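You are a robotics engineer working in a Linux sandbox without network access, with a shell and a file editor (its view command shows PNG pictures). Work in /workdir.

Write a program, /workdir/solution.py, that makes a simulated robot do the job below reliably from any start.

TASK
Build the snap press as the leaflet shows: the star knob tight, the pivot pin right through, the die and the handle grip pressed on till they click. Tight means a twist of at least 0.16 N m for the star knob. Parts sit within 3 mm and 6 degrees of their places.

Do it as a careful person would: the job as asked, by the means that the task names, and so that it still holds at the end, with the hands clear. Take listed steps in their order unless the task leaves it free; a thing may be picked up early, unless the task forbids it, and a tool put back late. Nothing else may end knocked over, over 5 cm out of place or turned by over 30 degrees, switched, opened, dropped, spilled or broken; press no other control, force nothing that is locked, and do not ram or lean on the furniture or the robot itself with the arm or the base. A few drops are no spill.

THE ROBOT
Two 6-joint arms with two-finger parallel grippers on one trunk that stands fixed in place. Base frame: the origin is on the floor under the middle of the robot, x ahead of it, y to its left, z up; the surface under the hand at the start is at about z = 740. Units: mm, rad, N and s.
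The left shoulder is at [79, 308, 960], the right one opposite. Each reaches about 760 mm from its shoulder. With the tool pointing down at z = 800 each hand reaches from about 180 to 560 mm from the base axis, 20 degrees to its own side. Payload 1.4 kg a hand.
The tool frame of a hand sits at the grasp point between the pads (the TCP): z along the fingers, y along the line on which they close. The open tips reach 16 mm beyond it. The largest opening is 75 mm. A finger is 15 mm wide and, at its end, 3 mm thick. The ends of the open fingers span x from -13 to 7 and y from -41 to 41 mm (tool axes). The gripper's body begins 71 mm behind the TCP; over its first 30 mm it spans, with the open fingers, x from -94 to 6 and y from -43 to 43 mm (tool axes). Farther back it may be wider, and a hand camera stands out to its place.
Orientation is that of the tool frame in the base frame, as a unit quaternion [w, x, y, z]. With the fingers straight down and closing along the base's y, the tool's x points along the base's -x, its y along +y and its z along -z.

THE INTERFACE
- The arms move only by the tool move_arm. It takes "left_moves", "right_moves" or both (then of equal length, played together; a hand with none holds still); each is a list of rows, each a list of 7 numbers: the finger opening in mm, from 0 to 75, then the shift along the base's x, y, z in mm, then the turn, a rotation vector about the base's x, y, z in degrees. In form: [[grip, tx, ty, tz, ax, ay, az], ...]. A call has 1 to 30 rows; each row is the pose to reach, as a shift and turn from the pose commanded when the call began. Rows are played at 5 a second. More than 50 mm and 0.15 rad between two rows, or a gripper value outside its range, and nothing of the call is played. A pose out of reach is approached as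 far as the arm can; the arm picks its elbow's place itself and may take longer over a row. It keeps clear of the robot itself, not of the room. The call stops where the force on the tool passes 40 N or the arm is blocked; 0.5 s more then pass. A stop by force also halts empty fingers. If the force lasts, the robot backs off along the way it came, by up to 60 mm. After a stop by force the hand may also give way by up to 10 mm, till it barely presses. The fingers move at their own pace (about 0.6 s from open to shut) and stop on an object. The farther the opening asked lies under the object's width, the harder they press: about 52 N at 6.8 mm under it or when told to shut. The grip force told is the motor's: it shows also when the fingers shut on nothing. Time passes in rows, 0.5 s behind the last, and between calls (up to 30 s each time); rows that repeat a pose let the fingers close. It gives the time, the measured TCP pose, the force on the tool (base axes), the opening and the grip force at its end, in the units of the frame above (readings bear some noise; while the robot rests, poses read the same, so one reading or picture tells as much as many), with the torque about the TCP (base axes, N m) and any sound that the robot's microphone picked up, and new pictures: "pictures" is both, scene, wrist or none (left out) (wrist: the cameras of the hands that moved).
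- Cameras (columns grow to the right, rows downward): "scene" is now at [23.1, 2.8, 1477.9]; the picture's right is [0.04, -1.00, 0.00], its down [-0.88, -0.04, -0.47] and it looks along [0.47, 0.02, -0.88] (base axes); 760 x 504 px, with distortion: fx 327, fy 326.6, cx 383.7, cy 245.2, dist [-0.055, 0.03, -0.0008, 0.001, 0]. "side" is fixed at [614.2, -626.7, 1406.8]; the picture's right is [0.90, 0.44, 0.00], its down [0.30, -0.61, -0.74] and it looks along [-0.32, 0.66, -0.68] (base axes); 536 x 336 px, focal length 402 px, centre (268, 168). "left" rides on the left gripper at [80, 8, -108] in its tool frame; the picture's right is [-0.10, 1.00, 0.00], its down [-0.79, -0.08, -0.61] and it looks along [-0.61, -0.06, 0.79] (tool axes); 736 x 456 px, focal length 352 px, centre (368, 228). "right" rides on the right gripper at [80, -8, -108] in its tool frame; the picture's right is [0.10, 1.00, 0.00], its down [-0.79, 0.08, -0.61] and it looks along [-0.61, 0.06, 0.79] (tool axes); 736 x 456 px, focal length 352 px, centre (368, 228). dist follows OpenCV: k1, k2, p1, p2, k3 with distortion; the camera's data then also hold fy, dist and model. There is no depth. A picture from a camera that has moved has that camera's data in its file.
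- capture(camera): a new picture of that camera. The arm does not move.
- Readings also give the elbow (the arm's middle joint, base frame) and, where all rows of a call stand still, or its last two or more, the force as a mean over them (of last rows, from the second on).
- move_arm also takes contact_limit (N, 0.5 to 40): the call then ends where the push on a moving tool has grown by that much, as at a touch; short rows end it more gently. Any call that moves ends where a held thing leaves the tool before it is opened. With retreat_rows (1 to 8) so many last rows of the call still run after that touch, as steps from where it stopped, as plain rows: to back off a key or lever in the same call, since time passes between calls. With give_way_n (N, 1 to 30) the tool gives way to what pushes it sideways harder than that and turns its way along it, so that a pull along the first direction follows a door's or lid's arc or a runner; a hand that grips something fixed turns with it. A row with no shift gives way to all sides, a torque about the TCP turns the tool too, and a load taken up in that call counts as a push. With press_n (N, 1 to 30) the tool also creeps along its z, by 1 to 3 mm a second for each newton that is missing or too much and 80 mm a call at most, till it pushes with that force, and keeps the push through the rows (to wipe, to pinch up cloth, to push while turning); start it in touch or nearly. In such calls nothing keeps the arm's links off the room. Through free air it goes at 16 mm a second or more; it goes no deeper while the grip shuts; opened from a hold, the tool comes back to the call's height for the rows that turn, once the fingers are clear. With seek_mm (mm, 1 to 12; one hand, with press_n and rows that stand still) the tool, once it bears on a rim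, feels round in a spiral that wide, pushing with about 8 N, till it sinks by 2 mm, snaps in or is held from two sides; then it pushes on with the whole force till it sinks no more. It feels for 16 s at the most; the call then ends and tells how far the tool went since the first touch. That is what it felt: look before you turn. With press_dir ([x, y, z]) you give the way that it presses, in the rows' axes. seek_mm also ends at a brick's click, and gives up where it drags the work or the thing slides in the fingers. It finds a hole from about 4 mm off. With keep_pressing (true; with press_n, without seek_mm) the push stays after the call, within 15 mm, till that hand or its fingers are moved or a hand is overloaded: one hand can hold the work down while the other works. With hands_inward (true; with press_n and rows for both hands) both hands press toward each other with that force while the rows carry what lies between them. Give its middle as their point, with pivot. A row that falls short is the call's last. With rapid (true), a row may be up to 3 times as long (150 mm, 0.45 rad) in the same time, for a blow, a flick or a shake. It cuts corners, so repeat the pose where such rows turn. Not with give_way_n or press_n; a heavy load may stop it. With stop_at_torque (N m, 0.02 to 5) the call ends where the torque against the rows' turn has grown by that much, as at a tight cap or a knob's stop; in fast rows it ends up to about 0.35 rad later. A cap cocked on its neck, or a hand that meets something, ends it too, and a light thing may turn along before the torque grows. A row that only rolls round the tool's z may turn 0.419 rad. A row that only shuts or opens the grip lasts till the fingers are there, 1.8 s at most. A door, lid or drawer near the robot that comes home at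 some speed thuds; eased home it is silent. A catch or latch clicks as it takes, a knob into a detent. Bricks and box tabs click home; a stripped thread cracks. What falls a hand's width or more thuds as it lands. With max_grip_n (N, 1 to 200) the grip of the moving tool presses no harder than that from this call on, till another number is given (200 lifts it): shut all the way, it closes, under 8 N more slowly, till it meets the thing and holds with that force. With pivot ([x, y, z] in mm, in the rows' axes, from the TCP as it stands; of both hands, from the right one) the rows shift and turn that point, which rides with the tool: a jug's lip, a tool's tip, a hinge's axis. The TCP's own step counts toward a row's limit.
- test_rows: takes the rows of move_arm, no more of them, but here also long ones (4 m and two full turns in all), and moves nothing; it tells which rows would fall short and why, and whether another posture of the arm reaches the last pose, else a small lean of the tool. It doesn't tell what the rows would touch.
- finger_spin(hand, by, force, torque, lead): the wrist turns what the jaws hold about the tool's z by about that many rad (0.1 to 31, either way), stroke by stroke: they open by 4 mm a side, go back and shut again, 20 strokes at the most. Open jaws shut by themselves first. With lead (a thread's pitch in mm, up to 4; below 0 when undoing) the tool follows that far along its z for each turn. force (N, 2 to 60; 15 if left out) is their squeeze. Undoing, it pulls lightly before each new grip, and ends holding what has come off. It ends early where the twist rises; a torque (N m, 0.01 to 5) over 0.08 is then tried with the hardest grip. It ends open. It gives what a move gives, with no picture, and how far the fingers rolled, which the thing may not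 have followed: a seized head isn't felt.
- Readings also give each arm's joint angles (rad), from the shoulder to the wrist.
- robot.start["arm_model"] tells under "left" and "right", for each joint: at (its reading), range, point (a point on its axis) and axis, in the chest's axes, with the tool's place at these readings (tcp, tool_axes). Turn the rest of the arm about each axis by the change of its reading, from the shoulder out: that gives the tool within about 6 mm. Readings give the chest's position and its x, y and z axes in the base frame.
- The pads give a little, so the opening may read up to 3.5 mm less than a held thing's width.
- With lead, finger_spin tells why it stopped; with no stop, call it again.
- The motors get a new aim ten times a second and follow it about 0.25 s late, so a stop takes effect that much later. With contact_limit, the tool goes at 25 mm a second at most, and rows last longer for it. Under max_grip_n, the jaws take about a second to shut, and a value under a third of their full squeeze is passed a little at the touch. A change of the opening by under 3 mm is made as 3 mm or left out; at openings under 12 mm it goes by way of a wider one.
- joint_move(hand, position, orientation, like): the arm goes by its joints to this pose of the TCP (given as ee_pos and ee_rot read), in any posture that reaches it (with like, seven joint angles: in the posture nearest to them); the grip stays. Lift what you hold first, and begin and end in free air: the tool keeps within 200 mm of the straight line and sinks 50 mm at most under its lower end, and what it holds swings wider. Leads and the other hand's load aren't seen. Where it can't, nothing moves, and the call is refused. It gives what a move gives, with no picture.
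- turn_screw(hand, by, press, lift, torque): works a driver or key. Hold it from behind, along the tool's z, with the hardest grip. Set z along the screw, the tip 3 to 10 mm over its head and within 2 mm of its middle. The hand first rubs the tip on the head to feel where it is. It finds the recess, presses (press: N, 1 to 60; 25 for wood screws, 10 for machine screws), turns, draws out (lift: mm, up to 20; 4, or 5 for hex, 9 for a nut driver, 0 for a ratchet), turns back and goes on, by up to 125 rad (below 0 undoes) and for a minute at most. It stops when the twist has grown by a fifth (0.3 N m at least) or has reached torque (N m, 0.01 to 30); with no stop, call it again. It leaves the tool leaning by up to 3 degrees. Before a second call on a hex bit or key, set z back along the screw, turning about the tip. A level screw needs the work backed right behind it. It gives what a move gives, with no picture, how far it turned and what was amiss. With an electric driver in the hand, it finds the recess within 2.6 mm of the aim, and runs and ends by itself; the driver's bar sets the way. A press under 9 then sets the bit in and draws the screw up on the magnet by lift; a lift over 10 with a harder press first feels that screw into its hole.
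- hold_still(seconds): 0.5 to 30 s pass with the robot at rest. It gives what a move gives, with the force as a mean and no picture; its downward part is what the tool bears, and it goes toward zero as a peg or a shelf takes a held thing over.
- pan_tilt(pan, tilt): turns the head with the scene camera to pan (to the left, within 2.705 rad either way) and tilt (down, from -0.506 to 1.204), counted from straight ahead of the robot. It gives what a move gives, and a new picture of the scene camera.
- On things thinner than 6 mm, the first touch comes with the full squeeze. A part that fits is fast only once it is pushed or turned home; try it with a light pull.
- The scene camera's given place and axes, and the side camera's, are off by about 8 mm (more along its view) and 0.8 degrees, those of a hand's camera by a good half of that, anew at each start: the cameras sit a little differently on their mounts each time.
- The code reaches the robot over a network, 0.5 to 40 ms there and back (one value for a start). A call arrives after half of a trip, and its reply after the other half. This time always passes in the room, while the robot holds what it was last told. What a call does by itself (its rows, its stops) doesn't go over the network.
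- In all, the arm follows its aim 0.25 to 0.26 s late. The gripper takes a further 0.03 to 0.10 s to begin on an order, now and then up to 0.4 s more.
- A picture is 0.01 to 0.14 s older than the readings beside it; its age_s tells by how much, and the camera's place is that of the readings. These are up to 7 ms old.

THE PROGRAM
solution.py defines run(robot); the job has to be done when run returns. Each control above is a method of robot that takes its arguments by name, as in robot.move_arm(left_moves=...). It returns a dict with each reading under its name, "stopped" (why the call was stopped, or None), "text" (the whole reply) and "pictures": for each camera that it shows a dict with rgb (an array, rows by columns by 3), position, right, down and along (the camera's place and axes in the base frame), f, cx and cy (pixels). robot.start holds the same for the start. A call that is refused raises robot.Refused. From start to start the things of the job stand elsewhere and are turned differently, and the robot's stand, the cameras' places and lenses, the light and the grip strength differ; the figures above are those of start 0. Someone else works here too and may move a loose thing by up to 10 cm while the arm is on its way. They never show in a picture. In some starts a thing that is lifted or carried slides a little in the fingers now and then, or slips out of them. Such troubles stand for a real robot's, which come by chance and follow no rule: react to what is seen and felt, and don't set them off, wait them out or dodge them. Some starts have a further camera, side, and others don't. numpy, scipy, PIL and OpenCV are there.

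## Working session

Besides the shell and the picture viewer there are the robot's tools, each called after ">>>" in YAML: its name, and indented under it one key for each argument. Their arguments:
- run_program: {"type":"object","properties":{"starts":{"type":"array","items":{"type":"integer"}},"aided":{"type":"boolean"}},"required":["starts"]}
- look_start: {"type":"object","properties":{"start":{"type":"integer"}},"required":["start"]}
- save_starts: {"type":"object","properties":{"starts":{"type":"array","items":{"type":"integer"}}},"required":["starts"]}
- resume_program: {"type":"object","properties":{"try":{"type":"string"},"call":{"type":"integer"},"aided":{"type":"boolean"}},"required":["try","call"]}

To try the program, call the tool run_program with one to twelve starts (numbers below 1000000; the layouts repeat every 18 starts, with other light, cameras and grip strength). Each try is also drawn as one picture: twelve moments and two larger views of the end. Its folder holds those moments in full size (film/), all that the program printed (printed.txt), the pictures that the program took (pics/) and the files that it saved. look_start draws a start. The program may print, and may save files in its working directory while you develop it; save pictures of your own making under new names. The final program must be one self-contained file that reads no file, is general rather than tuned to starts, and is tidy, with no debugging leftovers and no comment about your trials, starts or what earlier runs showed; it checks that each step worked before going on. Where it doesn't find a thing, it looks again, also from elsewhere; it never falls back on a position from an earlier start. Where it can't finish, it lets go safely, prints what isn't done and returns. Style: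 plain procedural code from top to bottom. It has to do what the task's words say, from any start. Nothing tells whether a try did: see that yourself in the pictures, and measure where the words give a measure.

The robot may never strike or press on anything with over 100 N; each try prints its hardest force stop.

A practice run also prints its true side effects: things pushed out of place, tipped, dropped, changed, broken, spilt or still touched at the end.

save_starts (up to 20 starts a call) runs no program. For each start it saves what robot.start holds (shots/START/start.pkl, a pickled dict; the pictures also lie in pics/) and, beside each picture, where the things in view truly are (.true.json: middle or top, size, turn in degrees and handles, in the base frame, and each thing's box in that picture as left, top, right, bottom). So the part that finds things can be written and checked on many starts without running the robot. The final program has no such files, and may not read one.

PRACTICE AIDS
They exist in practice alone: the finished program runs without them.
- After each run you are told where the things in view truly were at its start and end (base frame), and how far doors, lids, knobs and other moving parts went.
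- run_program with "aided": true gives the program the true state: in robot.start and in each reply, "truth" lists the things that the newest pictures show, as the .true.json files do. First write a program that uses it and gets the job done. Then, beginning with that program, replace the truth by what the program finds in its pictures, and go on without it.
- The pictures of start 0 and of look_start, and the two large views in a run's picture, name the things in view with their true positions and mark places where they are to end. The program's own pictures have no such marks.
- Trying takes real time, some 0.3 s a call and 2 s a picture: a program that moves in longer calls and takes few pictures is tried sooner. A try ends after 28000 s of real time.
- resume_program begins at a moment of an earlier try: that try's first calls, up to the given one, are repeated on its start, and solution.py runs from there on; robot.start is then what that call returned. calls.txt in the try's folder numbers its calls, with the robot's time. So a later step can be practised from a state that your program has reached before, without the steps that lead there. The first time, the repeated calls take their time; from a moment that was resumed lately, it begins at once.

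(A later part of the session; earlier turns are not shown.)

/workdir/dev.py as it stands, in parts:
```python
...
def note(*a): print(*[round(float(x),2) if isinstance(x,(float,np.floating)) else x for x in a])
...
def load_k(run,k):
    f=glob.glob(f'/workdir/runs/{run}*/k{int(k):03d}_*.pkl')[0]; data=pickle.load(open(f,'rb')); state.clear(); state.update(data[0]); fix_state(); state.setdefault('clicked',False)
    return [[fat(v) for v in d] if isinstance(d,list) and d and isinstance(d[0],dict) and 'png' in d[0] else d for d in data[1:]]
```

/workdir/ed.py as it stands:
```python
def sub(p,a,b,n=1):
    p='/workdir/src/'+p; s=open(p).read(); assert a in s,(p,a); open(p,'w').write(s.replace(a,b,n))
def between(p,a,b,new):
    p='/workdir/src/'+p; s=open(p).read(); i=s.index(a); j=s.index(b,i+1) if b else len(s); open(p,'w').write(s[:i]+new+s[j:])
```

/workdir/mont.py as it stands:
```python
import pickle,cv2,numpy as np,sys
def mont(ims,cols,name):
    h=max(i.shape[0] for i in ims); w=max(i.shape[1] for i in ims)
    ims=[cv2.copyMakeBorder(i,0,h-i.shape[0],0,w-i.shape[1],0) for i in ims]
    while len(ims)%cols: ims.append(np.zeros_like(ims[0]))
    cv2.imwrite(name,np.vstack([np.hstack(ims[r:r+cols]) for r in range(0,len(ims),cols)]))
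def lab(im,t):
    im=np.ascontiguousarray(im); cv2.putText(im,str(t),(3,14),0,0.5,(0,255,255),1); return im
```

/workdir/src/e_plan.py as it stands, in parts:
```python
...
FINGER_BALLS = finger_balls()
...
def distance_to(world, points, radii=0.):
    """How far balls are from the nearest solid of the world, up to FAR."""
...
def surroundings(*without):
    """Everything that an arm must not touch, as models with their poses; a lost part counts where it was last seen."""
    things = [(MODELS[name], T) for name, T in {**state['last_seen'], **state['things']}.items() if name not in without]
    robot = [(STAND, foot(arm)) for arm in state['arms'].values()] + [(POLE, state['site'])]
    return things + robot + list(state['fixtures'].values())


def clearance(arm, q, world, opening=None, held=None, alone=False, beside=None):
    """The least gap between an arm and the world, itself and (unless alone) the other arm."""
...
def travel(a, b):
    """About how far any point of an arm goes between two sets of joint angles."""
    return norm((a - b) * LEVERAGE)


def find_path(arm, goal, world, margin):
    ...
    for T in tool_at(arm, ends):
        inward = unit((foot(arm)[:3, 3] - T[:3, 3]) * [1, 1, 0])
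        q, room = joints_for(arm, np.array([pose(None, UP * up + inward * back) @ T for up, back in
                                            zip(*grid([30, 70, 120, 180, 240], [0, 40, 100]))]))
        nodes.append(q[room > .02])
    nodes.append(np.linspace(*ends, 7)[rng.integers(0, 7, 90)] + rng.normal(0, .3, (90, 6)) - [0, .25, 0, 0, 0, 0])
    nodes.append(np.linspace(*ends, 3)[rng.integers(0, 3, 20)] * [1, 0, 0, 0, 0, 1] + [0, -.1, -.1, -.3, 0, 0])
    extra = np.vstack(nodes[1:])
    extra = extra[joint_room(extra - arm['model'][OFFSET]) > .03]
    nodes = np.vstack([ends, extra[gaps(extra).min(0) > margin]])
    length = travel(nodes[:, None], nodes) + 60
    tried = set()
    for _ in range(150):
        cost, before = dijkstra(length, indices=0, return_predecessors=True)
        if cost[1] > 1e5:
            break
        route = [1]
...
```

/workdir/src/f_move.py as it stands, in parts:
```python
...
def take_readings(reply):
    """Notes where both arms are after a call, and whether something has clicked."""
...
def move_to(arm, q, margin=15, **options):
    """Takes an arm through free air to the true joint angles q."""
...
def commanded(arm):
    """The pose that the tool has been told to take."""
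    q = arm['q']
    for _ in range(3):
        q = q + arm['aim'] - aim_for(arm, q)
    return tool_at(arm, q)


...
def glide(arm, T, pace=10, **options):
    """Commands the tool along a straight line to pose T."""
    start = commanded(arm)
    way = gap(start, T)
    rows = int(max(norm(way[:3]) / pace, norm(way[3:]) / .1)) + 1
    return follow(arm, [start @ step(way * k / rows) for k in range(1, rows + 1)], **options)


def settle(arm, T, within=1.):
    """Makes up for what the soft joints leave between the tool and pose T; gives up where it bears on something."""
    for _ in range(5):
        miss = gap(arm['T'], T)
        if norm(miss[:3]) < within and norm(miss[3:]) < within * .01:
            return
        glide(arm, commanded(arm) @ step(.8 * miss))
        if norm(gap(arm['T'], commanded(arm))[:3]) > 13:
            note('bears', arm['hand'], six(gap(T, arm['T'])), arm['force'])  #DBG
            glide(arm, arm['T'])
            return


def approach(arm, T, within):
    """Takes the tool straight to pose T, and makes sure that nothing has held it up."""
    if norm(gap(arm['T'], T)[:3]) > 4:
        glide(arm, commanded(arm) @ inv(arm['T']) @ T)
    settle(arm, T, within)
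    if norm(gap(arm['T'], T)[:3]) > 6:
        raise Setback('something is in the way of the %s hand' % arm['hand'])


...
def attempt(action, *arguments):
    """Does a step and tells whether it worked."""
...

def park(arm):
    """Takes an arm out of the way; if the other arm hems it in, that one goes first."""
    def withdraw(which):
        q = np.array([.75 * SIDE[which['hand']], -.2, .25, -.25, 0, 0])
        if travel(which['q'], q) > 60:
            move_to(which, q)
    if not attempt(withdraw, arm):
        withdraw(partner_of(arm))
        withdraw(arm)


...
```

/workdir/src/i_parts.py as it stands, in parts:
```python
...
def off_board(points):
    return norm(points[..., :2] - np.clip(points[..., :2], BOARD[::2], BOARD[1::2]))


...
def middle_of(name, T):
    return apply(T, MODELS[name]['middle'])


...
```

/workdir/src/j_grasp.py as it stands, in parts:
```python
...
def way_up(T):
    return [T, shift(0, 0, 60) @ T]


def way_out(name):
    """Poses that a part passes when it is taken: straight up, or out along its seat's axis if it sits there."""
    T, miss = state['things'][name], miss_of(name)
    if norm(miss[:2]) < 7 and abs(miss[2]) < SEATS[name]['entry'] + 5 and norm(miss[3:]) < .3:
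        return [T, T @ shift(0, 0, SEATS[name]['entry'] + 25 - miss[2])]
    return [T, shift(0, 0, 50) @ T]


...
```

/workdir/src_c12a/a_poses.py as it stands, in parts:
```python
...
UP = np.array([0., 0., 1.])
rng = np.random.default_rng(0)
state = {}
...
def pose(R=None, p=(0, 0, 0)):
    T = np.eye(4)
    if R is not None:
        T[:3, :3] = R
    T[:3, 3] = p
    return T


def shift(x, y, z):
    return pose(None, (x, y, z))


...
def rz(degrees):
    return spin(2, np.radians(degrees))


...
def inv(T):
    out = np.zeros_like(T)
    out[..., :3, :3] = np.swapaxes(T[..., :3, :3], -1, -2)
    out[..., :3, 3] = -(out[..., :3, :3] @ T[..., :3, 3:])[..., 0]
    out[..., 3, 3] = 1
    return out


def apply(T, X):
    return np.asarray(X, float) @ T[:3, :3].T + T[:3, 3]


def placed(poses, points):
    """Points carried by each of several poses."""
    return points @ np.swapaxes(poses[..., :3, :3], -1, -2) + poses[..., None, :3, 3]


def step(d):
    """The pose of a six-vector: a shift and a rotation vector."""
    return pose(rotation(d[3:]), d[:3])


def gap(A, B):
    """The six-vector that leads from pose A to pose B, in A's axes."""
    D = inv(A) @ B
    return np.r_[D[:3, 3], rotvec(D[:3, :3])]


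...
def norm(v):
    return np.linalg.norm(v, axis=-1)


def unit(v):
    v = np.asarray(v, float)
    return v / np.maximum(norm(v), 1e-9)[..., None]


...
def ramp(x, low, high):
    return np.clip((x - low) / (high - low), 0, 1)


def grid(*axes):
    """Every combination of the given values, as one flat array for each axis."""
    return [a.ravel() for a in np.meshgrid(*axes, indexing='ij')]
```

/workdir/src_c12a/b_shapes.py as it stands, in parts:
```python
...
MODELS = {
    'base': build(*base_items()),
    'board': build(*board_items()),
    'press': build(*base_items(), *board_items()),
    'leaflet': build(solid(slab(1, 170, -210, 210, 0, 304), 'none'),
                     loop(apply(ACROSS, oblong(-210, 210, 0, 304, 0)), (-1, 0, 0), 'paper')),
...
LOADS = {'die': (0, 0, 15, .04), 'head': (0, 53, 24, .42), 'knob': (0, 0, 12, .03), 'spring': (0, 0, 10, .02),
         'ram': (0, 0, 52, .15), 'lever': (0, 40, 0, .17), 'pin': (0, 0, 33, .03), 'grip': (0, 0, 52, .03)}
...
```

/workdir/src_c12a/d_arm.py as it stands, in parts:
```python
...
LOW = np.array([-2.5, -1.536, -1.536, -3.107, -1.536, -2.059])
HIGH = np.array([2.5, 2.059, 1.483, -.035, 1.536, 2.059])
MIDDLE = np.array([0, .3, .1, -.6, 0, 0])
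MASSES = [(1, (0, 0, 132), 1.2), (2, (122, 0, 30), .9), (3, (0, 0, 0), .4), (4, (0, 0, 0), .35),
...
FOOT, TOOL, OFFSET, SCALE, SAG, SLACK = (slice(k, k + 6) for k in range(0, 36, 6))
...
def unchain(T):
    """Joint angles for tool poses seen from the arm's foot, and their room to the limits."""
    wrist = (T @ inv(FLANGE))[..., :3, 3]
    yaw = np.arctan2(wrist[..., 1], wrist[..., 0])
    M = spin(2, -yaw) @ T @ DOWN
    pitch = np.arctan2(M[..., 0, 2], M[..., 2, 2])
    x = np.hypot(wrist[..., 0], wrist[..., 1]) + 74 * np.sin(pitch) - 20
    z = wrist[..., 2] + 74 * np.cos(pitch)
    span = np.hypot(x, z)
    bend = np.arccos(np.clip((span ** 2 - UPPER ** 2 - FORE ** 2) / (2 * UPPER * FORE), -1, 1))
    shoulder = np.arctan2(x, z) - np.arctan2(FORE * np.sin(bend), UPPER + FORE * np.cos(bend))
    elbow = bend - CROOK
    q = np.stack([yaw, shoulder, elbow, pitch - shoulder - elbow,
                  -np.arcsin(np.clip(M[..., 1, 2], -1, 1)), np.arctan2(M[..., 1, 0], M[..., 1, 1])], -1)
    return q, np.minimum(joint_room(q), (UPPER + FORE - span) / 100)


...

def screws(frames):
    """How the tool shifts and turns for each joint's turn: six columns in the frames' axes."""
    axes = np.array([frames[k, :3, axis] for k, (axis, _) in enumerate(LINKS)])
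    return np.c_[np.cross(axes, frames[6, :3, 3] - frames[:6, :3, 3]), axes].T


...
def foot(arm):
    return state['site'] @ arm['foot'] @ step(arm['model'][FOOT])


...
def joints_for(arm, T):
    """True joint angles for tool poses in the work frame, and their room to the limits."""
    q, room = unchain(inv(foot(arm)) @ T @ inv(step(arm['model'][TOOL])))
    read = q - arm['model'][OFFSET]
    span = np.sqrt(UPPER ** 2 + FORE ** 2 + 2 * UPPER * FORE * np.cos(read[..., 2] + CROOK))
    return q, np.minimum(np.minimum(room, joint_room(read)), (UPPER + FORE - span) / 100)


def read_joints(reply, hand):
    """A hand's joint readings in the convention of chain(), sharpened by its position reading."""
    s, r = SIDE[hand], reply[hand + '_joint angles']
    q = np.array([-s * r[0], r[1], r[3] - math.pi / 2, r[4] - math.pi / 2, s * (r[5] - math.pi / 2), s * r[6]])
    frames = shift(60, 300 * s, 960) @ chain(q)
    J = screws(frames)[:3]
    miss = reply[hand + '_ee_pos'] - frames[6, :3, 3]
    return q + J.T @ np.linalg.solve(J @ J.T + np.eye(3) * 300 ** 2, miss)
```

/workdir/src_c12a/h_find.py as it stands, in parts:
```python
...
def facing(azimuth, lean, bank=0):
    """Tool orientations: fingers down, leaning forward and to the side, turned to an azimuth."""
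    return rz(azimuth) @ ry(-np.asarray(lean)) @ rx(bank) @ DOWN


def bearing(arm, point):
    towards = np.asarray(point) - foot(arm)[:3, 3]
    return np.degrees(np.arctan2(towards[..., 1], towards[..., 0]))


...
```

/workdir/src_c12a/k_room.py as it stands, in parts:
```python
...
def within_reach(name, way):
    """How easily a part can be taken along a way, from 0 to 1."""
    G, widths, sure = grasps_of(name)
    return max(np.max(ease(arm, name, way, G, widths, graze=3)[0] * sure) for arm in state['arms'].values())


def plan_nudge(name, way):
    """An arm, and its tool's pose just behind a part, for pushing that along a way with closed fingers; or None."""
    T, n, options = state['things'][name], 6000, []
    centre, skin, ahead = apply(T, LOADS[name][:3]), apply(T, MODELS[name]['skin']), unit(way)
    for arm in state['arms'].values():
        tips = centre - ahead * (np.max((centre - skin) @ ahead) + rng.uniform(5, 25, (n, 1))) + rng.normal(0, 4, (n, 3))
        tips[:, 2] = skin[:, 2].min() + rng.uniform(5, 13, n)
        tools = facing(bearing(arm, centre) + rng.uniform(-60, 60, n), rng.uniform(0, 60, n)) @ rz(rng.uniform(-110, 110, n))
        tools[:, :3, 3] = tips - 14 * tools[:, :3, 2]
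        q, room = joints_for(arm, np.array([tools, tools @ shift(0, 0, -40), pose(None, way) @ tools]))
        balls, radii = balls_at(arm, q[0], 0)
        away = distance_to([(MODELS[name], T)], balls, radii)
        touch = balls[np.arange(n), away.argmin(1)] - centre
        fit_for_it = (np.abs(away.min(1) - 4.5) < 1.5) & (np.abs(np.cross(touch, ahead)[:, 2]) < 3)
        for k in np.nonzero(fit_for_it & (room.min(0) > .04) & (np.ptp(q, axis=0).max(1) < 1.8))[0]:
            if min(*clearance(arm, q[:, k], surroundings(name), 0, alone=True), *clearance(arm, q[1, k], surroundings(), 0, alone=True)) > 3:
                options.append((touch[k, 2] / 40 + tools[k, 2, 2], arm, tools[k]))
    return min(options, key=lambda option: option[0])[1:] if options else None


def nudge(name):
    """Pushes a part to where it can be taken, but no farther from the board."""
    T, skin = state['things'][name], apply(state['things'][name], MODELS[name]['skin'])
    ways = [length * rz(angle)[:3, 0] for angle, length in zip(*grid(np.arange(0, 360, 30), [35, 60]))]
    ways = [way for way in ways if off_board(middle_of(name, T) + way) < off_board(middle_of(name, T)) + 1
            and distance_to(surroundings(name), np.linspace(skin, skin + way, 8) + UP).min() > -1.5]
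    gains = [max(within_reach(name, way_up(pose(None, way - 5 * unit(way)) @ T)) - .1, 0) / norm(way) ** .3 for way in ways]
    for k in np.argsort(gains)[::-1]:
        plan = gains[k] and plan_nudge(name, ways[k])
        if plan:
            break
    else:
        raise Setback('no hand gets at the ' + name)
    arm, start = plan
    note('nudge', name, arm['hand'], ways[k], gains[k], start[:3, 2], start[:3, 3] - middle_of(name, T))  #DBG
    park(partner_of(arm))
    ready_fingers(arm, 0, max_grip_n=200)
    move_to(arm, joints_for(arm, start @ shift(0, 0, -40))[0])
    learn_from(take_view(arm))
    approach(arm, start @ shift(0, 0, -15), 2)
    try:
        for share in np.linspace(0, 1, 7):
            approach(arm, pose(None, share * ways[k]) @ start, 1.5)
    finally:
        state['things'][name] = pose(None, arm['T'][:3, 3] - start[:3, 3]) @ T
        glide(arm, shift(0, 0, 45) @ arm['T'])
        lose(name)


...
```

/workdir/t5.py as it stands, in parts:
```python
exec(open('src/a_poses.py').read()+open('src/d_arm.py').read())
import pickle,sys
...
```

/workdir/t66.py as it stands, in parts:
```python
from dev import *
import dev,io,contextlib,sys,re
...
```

```bash
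cd /workdir && cp -r src src_c13a && python3 - <<'E'
from ed import *
sub('d_arm.py','''    """Joint angles for tool poses seen from the arm's foot, and their room to the limits."""''','''    """Joint angles for tool poses seen from the arm's foot; the elbow comes out straight where they are too far."""''')
between('d_arm.py',"    q = np.stack([yaw, shoulder","def screws",'''    return np.stack([yaw, shoulder, elbow, pitch - shoulder - elbow,
                     -np.arcsin(np.clip(M[..., 1, 2], -1, 1)), np.arctan2(M[..., 1, 0], M[..., 1, 1])], -1)


def joint_room(arm, q):
    """How far true joint angles are from the joints' ends, and from a stretched elbow."""
    read = q - arm['model'][OFFSET]
    ends = np.min([q - LOW, HIGH - q, read - LOW, HIGH - read], (0, -1))
    return np.minimum(ends, read[..., 2] - STRETCHED)


''')
between('d_arm.py',"    q, room = unchain(inv(foot","def read_joints",'''    q = unchain(inv(foot(arm)) @ T @ inv(step(arm['model'][TOOL])))
    return q, joint_room(arm, q)


''')
sub('d_arm.py',"MIDDLE = np.array","STRETCHED = -.98      # with a straighter elbow, the joints' friction reads as a great force\nMIDDLE = np.array")
sub('e_plan.py',"extra[joint_room(extra - arm['model'][OFFSET]) > .03]","extra[joint_room(arm, extra) > .03]")
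sub('f_move.py','''        glide(arm, commanded(arm) @ step(.8 * miss))
        if norm(gap(arm['T'], commanded(arm))[:3]) > 13:''','''        stopped = glide(arm, commanded(arm) @ step(.8 * miss))['stopped']
        if stopped or norm(gap(arm['T'], commanded(arm))[:3]) > 13:''')
sub('f_move.py','''    if norm(gap(arm['T'], T)[:3]) > 4:
        glide(arm, commanded(arm) @ inv(arm['T']) @ T)
    settle(arm, T, within)
    if norm(gap(arm['T'], T)[:3]) > 6:''','''    stopped = norm(gap(arm['T'], T)[:3]) > 4 and glide(arm, commanded(arm) @ inv(arm['T']) @ T)['stopped']
    if not stopped:
        settle(arm, T, within)
    if stopped or norm(gap(arm['T'], T)[:3]) > max(6, 3 * within):''')
sub('f_move.py','''def park(arm):''','''def restate(arm, reply):
    """Orders an arm to the pose that it reads: after a stop it is no longer known just what it has been told."""
    hand, read = arm['hand'], arm['read']
    note('restate', hand, travel(arm['aim'], read))  #DBG
    take_readings(state['robot'].joint_move(hand=hand, position=list(reply[hand + '_ee_pos']),
                                            orientation=list(reply[hand + '_ee_rot']), like=list(reply[hand + '_joint angles'])))
    arm['aim'] = read


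def park(arm):''')
sub('f_move.py','''            move_to(which, q)
    if not attempt''','''            reply = move_to(which, q)
            if travel(which['aim'], which['read']) > 15:
                attempt(restate, which, reply)
    if not attempt''')
sub('k_room.py',"approach(arm, pose(None, share * ways[k]) @ start, 1.5)","approach(arm, pose(None, share * ways[k]) @ start, 4 if share else 1.5)")
E
cat > t71.py <<'E'
from dev import *
import sys
load_k('050_start123',48)
for i in range(3):
    print(within_reach('spring',way_out('spring')))
import dev
def park(*a): raise KeyError
try: nudge('spring')
except KeyError: pass
load_k('050_start123',50)
print(within_reach('spring',way_out('spring')))
try: nudge('spring')
except KeyError: pass
E
sed -i 's/^from dev import \*/exec(open("dev.py").read())/; /^import dev/d' t71.py; time python3 t71.py
```

```text
0.0
0.0
0.0
nudge spring left [-30.31 -17.5    0.  ] 0.0 [ 0.82 -0.14 -0.56] [20.01 28.71 10.71]Traceback (most recent call last):
  File "/workdir/t71.py", line 10, in <module>
    print(within_reach('spring',way_out('spring')))
                                ~~~~~~~^^^^^^^^^^
  File "/workdir/src/j_grasp.py", line 98, in way_out
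    T, miss = state['things'][name], miss_of(name)
              ~~~~~~~~~~~~~~~^^^^^^
KeyError: 'spring'

real	0m5.028s
user	0m4.921s
sys	0m0.570s
```

```bash
cd /workdir && cat > t71.py <<'E'
exec(open("dev.py").read())
import sys,time
for run,k in (('050_start123',48),('045_start105',None)):
    if k is None:
        k=int([l for l in open(glob.glob('runs/'+run+'*/notes.txt')[0]) if 'DONE knob' in l][0].split('k0')[1][:2])
    load_k(run,k); name='spring'
    print(run, middle_of(name,state['things'][name]), state['arms']['left']['model'][OFFSET], state['arms']['left']['model'][FOOT])
    T, skin = state['things'][name], apply(state['things'][name], MODELS[name]['skin'])
    ways = [length * rz(angle)[:3, 0] for angle, length in zip(*grid(np.arange(0, 360, 30), [35, 60]))]
    ways = [way for way in ways if off_board(middle_of(name, T) + way) < off_board(middle_of(name, T)) + 1
            and distance_to(surroundings(name), np.linspace(skin, skin + way, 8) + UP).min() > -1.5]
    for way in ways:
        g=within_reach(name, way_up(pose(None, way - 5 * unit(way)) @ T)); p=plan_nudge(name,way)
        print(way,round(g,2),p and (p[1][:3,2], joints_for(p[0],p[1])[0]-p[0]['model'][OFFSET]))
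E
time python3 t71.py
```

```text
050_start123 [177.1  273.43   1.08] [ 0.01  0.02 -0.02  0.08 -0.04  0.06] [ 12.41  16.1  -11.6   -0.    -0.03   0.  ]
[ 0. 35.  0.] 0.0 (array([ 0.67, -0.06, -0.74]), array([-0.08,  1.3 , -0.66, -1.42,  0.03, -1.81]))
[ 0. 60.  0.] 0.0 (array([ 0.71, -0.08, -0.7 ]), array([-0.08,  1.26, -0.53, -1.58,  0.01, -1.8 ]))
[-17.5   30.31   0.  ] 0.0 None
[-30.    51.96   0.  ] 0.32 None
[-30.31  17.5    0.  ] 0.11 None
[-51.96  30.     0.  ] 0.52 (array([ 0.73,  0.27, -0.63]), array([-0.03,  1.42, -0.87, -1.47,  0.33,  1.47]))
[-35.   0.   0.] 0.13 None
[-60.   0.   0.] 0.64 None
[-30.31 -17.5    0.  ] 0.11 None
[-51.96 -30.     0.  ] 0.28 None
[-17.5  -30.31   0.  ] 0.0 (array([ 0.79,  0.  , -0.61]), array([ 0.01,  1.42, -0.86, -1.51,  0.03, -1.06]))
[-30.   -51.96   0.  ] 0.11 (array([ 0.76, -0.09, -0.64]), array([ 0.03,  1.4 , -0.85, -1.46, -0.08, -1.26]))
[ -0. -35.   0.] 0.0 (array([ 0.74,  0.08, -0.67]), array([ 0.12,  1.3 , -0.62, -1.58,  0.04,  1.21]))
[ -0. -60.   0.] 0.0 (array([ 0.66,  0.12, -0.75]), array([ 0.1 ,  1.4 , -0.87, -1.31,  0.09,  1.5 ]))
045_start105 [177.21 273.48   1.2 ] [-0.    0.02 -0.02  0.08 -0.04  0.06] [ 11.15  11.66 -13.15  -0.    -0.03  -0.  ]
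[ 0. 35.  0.] 0.0 (array([ 0.75, -0.05, -0.66]), array([-0.08,  1.26, -0.5 , -1.66,  0.04, -1.63]))
[ 0. 60.  0.] 0.0 (array([ 0.67, -0.11, -0.74]), array([-0.07,  1.34, -0.8 , -1.33, -0.04, -1.42]))
[-17.5   30.31   0.  ] 0.0 None
[-30.    51.96   0.  ] 0.21 None
[-30.31  17.5    0.  ] 0.1 None
[-51.96  30.     0.  ] 0.51 None
[-35.   0.   0.] 0.13 None
[-60.   0.   0.] 0.59 None
[-30.31 -17.5    0.  ] 0.11 None
[-51.96 -30.     0.  ] 0.47 None
[-17.5  -30.31   0.  ] 0.0 (array([ 0.75, -0.08, -0.66]), array([ 0.03,  1.39, -0.87, -1.42, -0.07, -1.15]))
[-30.   -51.96   0.  ] 0.09 (array([ 0.76, -0.2 , -0.62]), array([ 0.07,  1.4 , -0.86, -1.46, -0.22, -1.18]))
[ -0. -35.   0.] 0.0 (array([ 0.74,  0.07, -0.67]), array([ 0.12,  1.27, -0.51, -1.65,  0.03,  1.58]))
[ -0. -60.   0.] 0.0 (array([ 0.74, -0.23, -0.64]), array([ 0.08,  1.31, -0.72, -1.49, -0.26, -1.06]))
real	0m9.910s
user	0m11.774s
sys	0m0.891s
```

```bash
cd /workdir && python3 - <<'E'
from ed import *
sub('d_arm.py',"STRETCHED = -.98 ","STRETCHED = -1. ")
between('k_room.py',"def plan_nudge","def nudge",'''def plan_nudge(name, way):
    """An arm, and its tool's pose just behind a part, for pushing that along a way with closed fingers; or None."""
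    T, n, options = state['things'][name], 4000, []
    centre, skin, ahead = apply(T, LOADS[name][:3]), apply(T, MODELS[name]['skin']), unit(way)
    balls, across = np.vstack([FINGER_BALLS, FINGER_BALLS * [1, -1, 1, 1]]), np.cross(UP, ahead)
    for arm in state['arms'].values():
        tools = facing(bearing(arm, centre) + rng.uniform(-60, 60, n), rng.uniform(0, 70, n)) @ rz(rng.uniform(-110, 110, n))
        tools[:, :3, 3] = centre - ahead * (np.max((centre - skin) @ ahead) + 15) - 14 * tools[:, :3, 2]
        tools[:, 2, 3] += skin[:, 2].min() + rng.uniform(7, 13, n) - centre[2]
        for share in (.7, .7, .7, .7, 0):
            away = distance_to([(MODELS[name], T)], placed(tools, balls[:, :3]), balls[:, 3])
            touch = placed(tools, balls[:, :3])[np.arange(n), away.argmin(1)] - centre
            tools[:, :3, 3] += share * (np.outer(away.min(1) - 4.5, ahead) - np.outer(touch @ across, across))
        q, room = joints_for(arm, np.array([tools, tools @ shift(0, 0, -40), pose(None, way) @ tools]))
        in_line = (np.abs(away.min(1) - 4.5) < 1.5) & (np.abs(touch @ across) < 3) & (touch @ ahead < 0)
        cost = touch[:, 2] / 40 + tools[:, 2, 2] - ramp(room.min(0), 0, .3)
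        for k in sorted(np.nonzero(in_line & (room.min(0) > .03) & (np.ptp(q, axis=0).max(1) < 1.8))[0], key=cost.take)[:400]:
            if min(*clearance(arm, q[:, k], surroundings(name), 0, alone=True), *clearance(arm, q[1, k], surroundings(), 0, alone=True)) > 3:
                options.append((cost[k], arm, tools[k]))
                break
    return min(options, key=lambda option: option[0])[1:] if options else None


''')
E
time python3 t71.py
```

```text
050_start123 [177.1  273.43   1.08] [ 0.01  0.02 -0.02  0.08 -0.04  0.06] [ 12.41  16.1  -11.6   -0.    -0.03   0.  ]
[ 0. 35.  0.] 0.0 (array([ 0.68, -0.06, -0.73]), array([-0.08,  1.32, -0.7 , -1.41,  0.03, -1.56]))
[ 0. 60.  0.] 0.0 (array([ 0.73,  0.13, -0.67]), array([-0.15,  1.36, -0.7 , -1.52,  0.27, -1.57]))
[-17.5   30.31   0.  ] 0.0 (array([ 0.81,  0.3 , -0.51]), array([-0.06,  1.36, -0.63, -1.77,  0.38,  1.2 ]))
[-30.    51.96   0.  ] 0.34 (array([ 0.79,  0.2 , -0.58]), array([-0.03,  1.37, -0.7 , -1.65,  0.26,  1.26]))
[-30.31  17.5    0.  ] 0.11 (array([ 0.76,  0.24, -0.61]), array([-0.01,  1.4 , -0.82, -1.53,  0.29,  1.27]))
[-51.96  30.     0.  ] 0.55 None
[-35.   0.   0.] 0.14 None
[-60.   0.   0.] 0.66 None
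[-30.31 -17.5    0.  ] 0.12 (array([ 0.75, -0.27, -0.6 ]), array([ 0.07,  1.45, -0.87, -1.5 , -0.3 , -1.76]))
[-51.96 -30.     0.  ] 0.32 (array([ 0.77, -0.13, -0.62]), array([ 0.02,  1.43, -0.88, -1.48, -0.11, -1.4 ]))
[-17.5  -30.31   0.  ] 0.0 (array([ 0.8 , -0.14, -0.59]), array([ 0.05,  1.36, -0.67, -1.67, -0.14, -1.62]))
[-30.   -51.96   0.  ] 0.12 (array([ 0.81,  0.  , -0.58]), array([ 0.01,  1.38, -0.72, -1.65,  0.03, -1.26]))
[ -0. -35.   0.] 0.0 (array([ 0.68,  0.05, -0.73]), array([ 0.13,  1.32, -0.68, -1.43,  0.01,  1.6 ]))
[ -0. -60.   0.] 0.0 (array([ 0.68,  0.12, -0.73]), array([ 0.11,  1.31, -0.69, -1.43,  0.09,  1.49]))
045_start105 [177.21 273.48   1.2 ] [-0.    0.02 -0.02  0.08 -0.04  0.06] [ 11.15  11.66 -13.15  -0.    -0.03  -0.  ]
[ 0. 35.  0.] 0.0 (array([ 0.71,  0.04, -0.71]), array([-0.11,  1.32, -0.68, -1.47,  0.15, -1.67]))
[ 0. 60.  0.] 0.0 (array([ 0.75,  0.09, -0.66]), array([-0.13,  1.32, -0.6 , -1.61,  0.22, -1.67]))
[-17.5   30.31   0.  ] 0.0 (array([ 0.8 ,  0.32, -0.5 ]), array([-0.06,  1.33, -0.58, -1.8 ,  0.42,  1.17]))
[-30.    51.96   0.  ] 0.24 (array([ 0.76,  0.34, -0.56]), array([-0.07,  1.35, -0.69, -1.64,  0.44,  1.25]))
[-30.31  17.5    0.  ] 0.11 (array([ 0.79,  0.38, -0.48]), array([-0.06,  1.39, -0.7 , -1.77,  0.48,  1.25]))
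[-51.96  30.     0.  ] 0.54 (array([ 0.77,  0.37, -0.52]), array([-0.06,  1.42, -0.78, -1.66,  0.47,  1.25]))
[-35.   0.   0.] 0.14 None
[-60.   0.   0.] 0.62 None
[-30.31 -17.5    0.  ] 0.11 (array([ 0.76, -0.31, -0.57]), array([ 0.07,  1.42, -0.84, -1.54, -0.35, -1.56]))
[-51.96 -30.     0.  ] 0.5 (array([ 0.78, -0.35, -0.52]), array([ 0.09,  1.42, -0.79, -1.64, -0.4 , -1.46]))
[-17.5  -30.31   0.  ] 0.0 (array([ 0.83, -0.08, -0.55]), array([ 0.03,  1.35, -0.64, -1.74, -0.08, -1.45]))
[-30.   -51.96   0.  ] 0.09 (array([ 0.79, -0.2 , -0.57]), array([ 0.07,  1.35, -0.71, -1.63, -0.23, -1.14]))
[ -0. -35.   0.] 0.0 (array([ 0.69,  0.09, -0.71]), array([ 0.11,  1.31, -0.68, -1.45,  0.06,  1.48]))
[ -0. -60.   0.] 0.0 (array([ 0.74,  0.09, -0.66]), array([ 0.12,  1.28, -0.56, -1.62,  0.05,  1.44]))
real	0m16.161s
user	0m24.111s
sys	0m2.435s
```

```bash
cd /workdir && python3 - <<'E'
from ed import *
sub('k_room.py',"min(*clearance(arm, q[:, k], surroundings(name), 0, alone=True), *clearance(arm, q[1, k], surroundings(), 0, alone=True)) > 3","min(*clearance(arm, q[:2, k], surroundings(), 0, alone=True), *clearance(arm, q[2, k], surroundings(name), 0, alone=True)) > 3")
E
python3 t71.py | cut -c1-60 | grep -c None; ./build.sh; for s in 137 125 126 128; do ./s.sh 050_start$s; done
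```

```text
5
== runs/050_start137
[22 10] TEXT ['right hand out of reach, approached as far as the arm can: row 11 (row 11: joint 4 at its end (1 is at the shoulder
[22 10] STOP right None ['right hand out of reach, approached as far as the arm can: row 11 (row 11: joint 4 at its end (1 is at t
[36 44] SETBACK the die is not where it was k003@64
[44 47] again die k005@78 0.61 [-93.82 300.34 12.04]
[55 54] put down die [41.58 287.77 24.] 0.74 0
[96 58] again die k009@139 0.8 [42.76 286.5 11.93]
[110 64] put down die [-114.65 -218.76 11.06] 0.31 0
[153 68] again die k013@205 0.8 [-118. -231.63 10.78]
[186 80] SETBACK no free way for the right arm k026@254
[211 80] TEXT ['heard: snap'] {}
[218 82] DONE die k028@291 [0.7 0.1 0.1 0.2 -3.1 -0.] True
[221 84] SETBACK no free way for the right arm k029@294
[221 84] SETBACK the head has to be taken in another way k030@294
[222 86] SETBACK no free way for the right arm k032@296
[222 86] SETBACK the head has to be taken in another way k033@296
[262 91] DONE head k047@353 [-0.1 -0.2 0.8 -1.4 -0.1 -0.1] False
[303 103] SETBACK no free way for the left arm k062@412
[555 106] TEXT ['stopped in row 1 (right hand): the held thing left the tool; the commanded pose is now the measured one'] {}
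[555 106] STOP right stopped in row 1 (right hand): the held thing left the tool; the commanded pose is now the measured one [] [-
[601 111] DONE knob k064@715 [0.3 -0.3 0.4 -0.8 -0. 0.] False
[644 122] DONE spring k079@776 [0.3 -0.2 -2.9 0.7 -0. 0.] False
[692 130] DONE ram k094@842 [-0. 0. 0.5 -0.1 0.2 -0.] False
[729 135] DONE lever k107@895 [-0.8 -1.1 0. -0.7 -1. -0.8] False
[789 147] DONE pin k121@976 [-0.1 0.4 0.5 -0.1 0.1 0.] False
[789 156] SETBACK no free way for the right arm k122@976
[844 162] TEXT ['heard: snap'] {}
[857 164] DONE grip k141@1068 [-4.1 0.8 -1.2 -1.6 -0. 0.] True
== runs/050_start125
[90 55] TEXT ['heard: snap'] {}
[97 57] DONE die k017@147 [0.7 0.3 -0.7 2.2 -1.8 -0.] True
[142 68] DONE head k032@210 [0.2 -0.4 0.4 -1.5 0.4 -0.3] False
[154 73] slid? 0.34 0.45 [0.5 -0.1 -2.5 -0.4 1.3 -0.1]
[160 75] slid? 0.33 0.55 [-1.4 -0.4 2.4 0.1 -2.2 -0.3]
[161 76] slid? 0.39 0.56 [-0.2 0. 0.4 0. 0.3 -0.1]
[447 86] DONE knob k048@538 [0.1 -0.9 0.5 -0.7 -0.2 0.] False
[489 95] DONE spring k061@596 [-1.6 -0.5 -0.4 -1.6 0.1 -0.] False
[537 102] DONE ram k076@662 [-0. 0.1 1.1 -0.3 0.1 0.] False
[602 114] SETBACK the lever has not stayed in its seat k098@757
[651 121] DONE lever k114@825 [-1.2 0.7 0.9 -0.5 0.7 -0.5] False
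[714 132] DONE pin k128@909 [-0.5 0.1 0.6 0.2 -0.5 -0.] False
[774 142] TEXT ['heard: snap'] {}
[782 143] DONE grip k145@999 [-0. -0.7 -1.6 0.8 -0.2 -0.] True
== runs/050_start126
[60 59] SETBACK the right camera finds no place to watch from k012@100
[111 66] TEXT ['heard: snap'] {}
[118 67] DONE die k027@180 [0.1 -0.6 0. -2.7 -0.7 -0.] True
[133 71] put down head [-136.42 -194.21 19.] 0.53 0
[180 74] slid? 0.41 0.55 [-0.2 0. -1. -0.5 -1.9 -0.1]
[197 87] slid? 0.34 0.53 [3. 0.1 1.9 -0.6 -4.2 -0.3]
[197 90] slid? 0.35 0.54 [-0.9 -0.1 8. -0.1 -4. -0.2]
[217 96] slid? 0.35 0.45 [3. -0.8 2.5 0.1 -6.9 -0.6]
[221 96] SETBACK something is in the way of the right hand k048@307
[246 101] SETBACK the cameras do not show the head in the hand k059@343
[249 104] SETBACK there is no place to put the head down k061@347
[249 106] put down head [-73.09 16.69 31.] 0.38 12
[401 116] DONE head k099@543 [-0.8 0.4 1.6 -1.3 -0.1 1.] False
[415 121] slid? 0.43 0.48 [-0.3 -0.5 -6.4 -0.3 -0.1 0.6]
[586 130] DONE knob k115@751 [-0.2 -1.6 1.1 -0.7 -0.2 -0.] False
[635 142] DONE spring k134@822 [1.5 -0.1 -2.6 -0.2 -1.3 0.] False
[687 153] DONE ram k149@892 [-0. -0. 0.3 0.1 -0.3 0.] False
[749 160] DONE lever k170@978 [0.4 -1.2 0.1 -0.4 0.7 -0.7] False
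[828 185] DONE pin k192@1088 [0.2 -0.1 1.9 0.3 0.2 -0.] False
[892 196] TEXT ['heard: snap'] {}
[905 199] DONE grip k209@1187 [0.7 -1.6 -0.9 1. -0.4 0.] True
== runs/050_start128
[75 48] SETBACK no free way for the right arm k016@120
[97 49] TEXT ['heard: snap'] {}
[104 51] DONE die k018@154 [-0.1 0.1 -0.2 1.8 0.5 -0.] True
[145 61] DONE head k033@213 [0.6 -0.4 0.6 -1.4 -0.3 -0.] False
[312 75] DONE knob k047@401 [0. 0.3 0.6 0.1 0.2 -0.] False
[352 84] DONE spring k060@457 [0.5 0.6 -0.6 -1.8 -1.3 -0.] False
[402 93] DONE ram k075@525 [0.1 0.3 0.2 0.1 0.1 -0.] False
[442 100] DONE lever k088@581 [-1.2 0.6 0.8 -1.5 0.2 -0.] False
[509 116] DONE pin k102@669 [-0.1 -0.1 0.5 0.2 -0.2 0.] False
[573 126] TEXT ['heard: snap'] {}
[585 128] DONE grip k119@767 [1.3 1.1 -1. -0.5 0.8 0.] True
```

>>> run_program:
  starts: [141,132,135,138,142]

```text
start 141: the program ran to its end; ended at 1334 s after 933 calls; force stops 0; side effects: none; picture: runs/052_start141/film.png
truly, at the start (base frame, mm): press head middle [422.0, -14.0, 792.0], turned -66.0 degrees; return spring middle [761.0, 323.0, 750.0], turned -3.0 degrees; press ram middle [370.0, 193.0, 785.0], turned -31.0 degrees; press lever middle [530.0, -187.0, 769.0], turned 82.0 degrees; pivot pin middle [450.0, -230.0, 767.0], turned -90.0 degrees; lower die middle [370.0, 347.0, 752.0], turned 62.0 degrees; star knob middle [473.0, -179.0, 760.0], turned -134.0 degrees; handle grip middle [535.0, 270.0, 766.0], turned 177.0 degrees; snap press work board middle [535.0, 50.0, 759.0], turned -90.0 degrees; snap press base middle [585.0, 53.0, 814.0], turned -90.0 degrees
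truly, at the end (base frame, mm): press head middle [586.0, 39.0, 877.0], turned -91.0 degrees; return spring middle [587.0, 90.0, 873.0], turned -57.0 degrees; press ram middle [587.0, 90.0, 849.0], turned -20.0 degrees; press lever middle [586.0, 104.0, 906.0], turned 93.0 degrees; pivot pin middle [582.0, 52.0, 906.0], turned -15.0 degrees; lower die middle [585.0, 90.0, 779.0], turned -31.0 degrees; star knob middle [585.0, -10.0, 876.0], turned -79.0 degrees; handle grip middle [586.0, 176.0, 904.0], turned 179.0 degrees; coiled strap middle [460.0, 631.0, 749.0], turned 90.0 degrees; folded orange pouch middle [560.0, 615.0, 749.0], turned -96.0 degrees
truly, parts that move: pink mailer right inner wall turns from 90 (shut) to 0 (open) degrees: 0 at the start, 0 to 0 on the way, 0 at the end; pink mailer right wall top turns from 90 (shut) to 0 (open) degrees: 0 at the start, 0 to 0 on the way, 0 at the end; pink mailer right outer wall turns from 90 (shut) to 0 (open) degrees: -0 at the start, -0 to -0 on the way, -0 at the end; pink mailer right back ear turns from 90 (shut) to 0 (open) degrees: 0 at the start, 0 to 0 on the way, 0 at the end
The press is built.

start 132: the program ran to its end; ended at 1354 s after 900 calls; force stops 0; side effects: none; picture: runs/052_start132/film.png
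truly, at the start (base frame, mm): press head middle [610.0, -93.0, 790.0], turned 179.0 degrees; return spring middle [355.0, 546.0, 750.0], turned 23.0 degrees; press ram middle [563.0, 208.0, 794.0], turned 50.0 degrees; press lever middle [430.0, -87.0, 769.0], turned 71.0 degrees; pivot pin middle [350.0, -130.0, 767.0], turned -90.0 degrees; lower die middle [392.0, 492.0, 749.0], turned 117.0 degrees; star knob middle [340.0, -75.0, 760.0], turned -135.0 degrees; handle grip middle [435.0, 370.0, 766.0], turned 177.0 degrees; snap press work board middle [435.0, 150.0, 759.0], turned -90.0 degrees; snap press base middle [485.0, 153.0, 814.0], turned -90.0 degrees
truly, at the end (base frame, mm): press head middle [487.0, 140.0, 877.0], turned -91.0 degrees; return spring middle [487.0, 190.0, 874.0], turned 179.0 degrees; press ram middle [488.0, 190.0, 849.0], turned 43.0 degrees; press lever middle [487.0, 206.0, 906.0], turned 95.0 degrees; pivot pin middle [483.0, 153.0, 907.0], turned -86.0 degrees; lower die middle [486.0, 190.0, 779.0], turned 30.0 degrees; star knob middle [486.0, 90.0, 876.0], turned -78.0 degrees; handle grip middle [486.0, 278.0, 904.0], turned 180.0 degrees; coiled strap middle [360.0, 731.0, 749.0], turned 90.0 degrees
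truly, parts that move: pink mailer right inner wall turns from 90 (shut) to 0 (open) degrees: 0 at the start, 0 to 0 on the way, 0 at the end; pink mailer right wall top turns from 90 (shut) to 0 (open) degrees: 0 at the start, 0 to 0 on the way, 0 at the end; pink mailer right front ear turns from 90 (shut) to 0 (open) degrees: -0 at the start, -0 to -0 on the way, -0 at the end; pink mailer right outer wall turns from 90 (shut) to 0 (open) degrees: -0 at the start, -0 to -0 on the way, -0 at the end; pink mailer right back ear turns from 90 (shut) to 0 (open) degrees: 0 at the start, 0 to 0 on the way, 0 at the end
Setback: the die is not where it was
Setback: the fingers missed the grip
The press is built.

start 135: the program ran to its end; ended at 1604 s after 1201 calls; force stops 0; side effects: none; picture: runs/052_start135/film.png
truly, at the start (base frame, mm): press head middle [400.0, -318.0, 787.0], turned 11.0 degrees; return spring middle [315.0, 298.0, 750.0], turned 102.0 degrees; press ram middle [623.0, -15.0, 794.0], turned -128.0 degrees; press lever middle [480.0, -187.0, 769.0], turned 76.0 degrees; pivot pin middle [400.0, -230.0, 767.0], turned -90.0 degrees; lower die middle [358.0, 378.0, 761.0], turned -152.0 degrees; star knob middle [376.0, -136.0, 760.0], turned -66.0 degrees; handle grip middle [485.0, 270.0, 766.0], turned 177.0 degrees; coiled strap middle [411.0, 631.0, 749.0], turned 90.0 degrees; folded orange pouch middle [510.0, 615.0, 749.0], turned -96.0 degrees; snap press base middle [535.0, 52.0, 814.0], turned -90.0 degrees; snap press work board middle [485.0, 50.0, 759.0], turned -90.0 degrees
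truly, at the end (base frame, mm): press head middle [537.0, 39.0, 877.0], turned -91.0 degrees; return spring middle [538.0, 89.0, 873.0], turned 103.0 degrees; press ram middle [538.0, 90.0, 849.0], turned -116.0 degrees; press lever middle [537.0, 105.0, 906.0], turned 94.0 degrees; pivot pin middle [533.0, 52.0, 907.0], turned -15.0 degrees; lower die middle [536.0, 90.0, 779.0], turned -141.0 degrees; star knob middle [536.0, -10.0, 876.0], turned 10.0 degrees; handle grip middle [537.0, 177.0, 904.0], turned 180.0 degrees; coiled strap middle [411.0, 631.0, 749.0], turned 90.0 degrees; folded orange pouch middle [510.0, 615.0, 749.0], turned -96.0 degrees
truly, parts that move: pink mailer right inner wall turns from 90 (shut) to 0 (open) degrees: 0 at the start, 0 to 0 on the way, 0 at the end; pink mailer right wall top turns from 90 (shut) to 0 (open) degrees: 0 at the start, 0 to 0 on the way, 0 at the end; pink mailer right front ear turns from 90 (shut) to 0 (open) degrees: -0 at the start, -0 to -0 on the way, -0 at the end
Setback: no free way for the right arm
The press is built.

start 138: the program ran to its end; ended at 1474 s after 977 calls; force stops 0; side effects: none; picture: runs/052_start138/film.png
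truly, at the start (base frame, mm): press head middle [321.0, -7.0, 792.0], turned 24.0 degrees; return spring middle [351.0, 276.0, 759.0], turned -105.0 degrees; press ram middle [586.0, 181.0, 751.0], turned -2.0 degrees; press lever middle [430.0, -187.0, 769.0], turned 83.0 degrees; pivot pin middle [350.0, -230.0, 767.0], turned -90.0 degrees; lower die middle [340.0, 373.0, 761.0], turned -36.0 degrees; star knob middle [299.0, -93.0, 760.0], turned 38.0 degrees; handle grip middle [435.0, 270.0, 766.0], turned 177.0 degrees; snap press work board middle [435.0, 50.0, 759.0], turned -90.0 degrees; snap press base middle [485.0, 52.0, 814.0], turned -90.0 degrees
truly, at the end (base frame, mm): press head middle [485.0, 39.0, 877.0], turned -90.0 degrees; return spring middle [486.0, 90.0, 874.0], turned 95.0 degrees; press ram middle [485.0, 89.0, 850.0], turned -23.0 degrees; press lever middle [485.0, 105.0, 906.0], turned 94.0 degrees; pivot pin middle [481.0, 52.0, 907.0], turned -86.0 degrees; lower die middle [485.0, 90.0, 779.0], turned 112.0 degrees; star knob middle [485.0, -10.0, 875.0], turned 11.0 degrees; handle grip middle [485.0, 177.0, 905.0], turned 179.0 degrees; coiled strap middle [361.0, 631.0, 749.0], turned 90.0 degrees; folded orange pouch middle [460.0, 615.0, 749.0], turned -96.0 degrees
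truly, parts that move: pink mailer right inner wall turns from 90 (shut) to 0 (open) degrees: 0 at the start, 0 to 0 on the way, 0 at the end; pink mailer right wall top turns from 90 (shut) to 0 (open) degrees: 0 at the start, 0 to 0 on the way, 0 at the end; pink mailer right outer wall turns from 90 (shut) to 0 (open) degrees: -0 at the start, -0 to -0 on the way, -0 at the end
Setback: no hand gets at the ram
The press is built.

start 142: the program ran to its end; ended at 1497 s after 1099 calls; force stops 0; side effects: none; picture: runs/052_start142/film.png
truly, at the start (base frame, mm): press head middle [549.0, -161.0, 792.0], turned -56.0 degrees; return spring middle [361.0, -27.0, 759.0], turned -147.0 degrees; press ram middle [324.0, 419.0, 751.0], turned 45.0 degrees; press lever middle [430.0, -187.0, 769.0], turned 73.0 degrees; pivot pin middle [350.0, -230.0, 767.0], turned -90.0 degrees; lower die middle [380.0, 285.0, 760.0], turned -155.0 degrees; star knob middle [363.0, -178.0, 760.0], turned 97.0 degrees; handle grip middle [435.0, 270.0, 766.0], turned 177.0 degrees; snap press work board middle [435.0, 50.0, 759.0], turned -90.0 degrees; snap press base middle [485.0, 53.0, 814.0], turned -90.0 degrees
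truly, at the end (base frame, mm): press head middle [487.0, 39.0, 877.0], turned -91.0 degrees; return spring middle [489.0, 90.0, 873.0], turned 98.0 degrees; press ram middle [488.0, 90.0, 849.0], turned -135.0 degrees; press lever middle [486.0, 106.0, 906.0], turned 96.0 degrees; pivot pin middle [483.0, 53.0, 906.0], turned -87.0 degrees; lower die middle [486.0, 90.0, 779.0], turned -141.0 degrees; star knob middle [486.0, -10.0, 876.0], turned -171.0 degrees; handle grip middle [485.0, 178.0, 904.0], turned -180.0 degrees; coiled strap middle [360.0, 631.0, 749.0], turned 90.0 degrees; folded orange pouch middle [460.0, 615.0, 749.0], turned -96.0 degrees
truly, parts that move: pink mailer right inner wall turns from 90 (shut) to 0 (open) degrees: 0 at the start, 0 to 0 on the way, 0 at the end; pink mailer right wall top turns from 90 (shut) to 0 (open) degrees: 0 at the start, 0 to 0 on the way, 0 at the end; pink mailer right front ear turns from 90 (shut) to 0 (open) degrees: -0 at the start, -0 to -0 on the way, -0 at the end; pink mailer right outer wall turns from 90 (shut) to 0 (open) degrees: -0 at the start, -0 to -0 on the way, -0 at the end
The press is built.
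```

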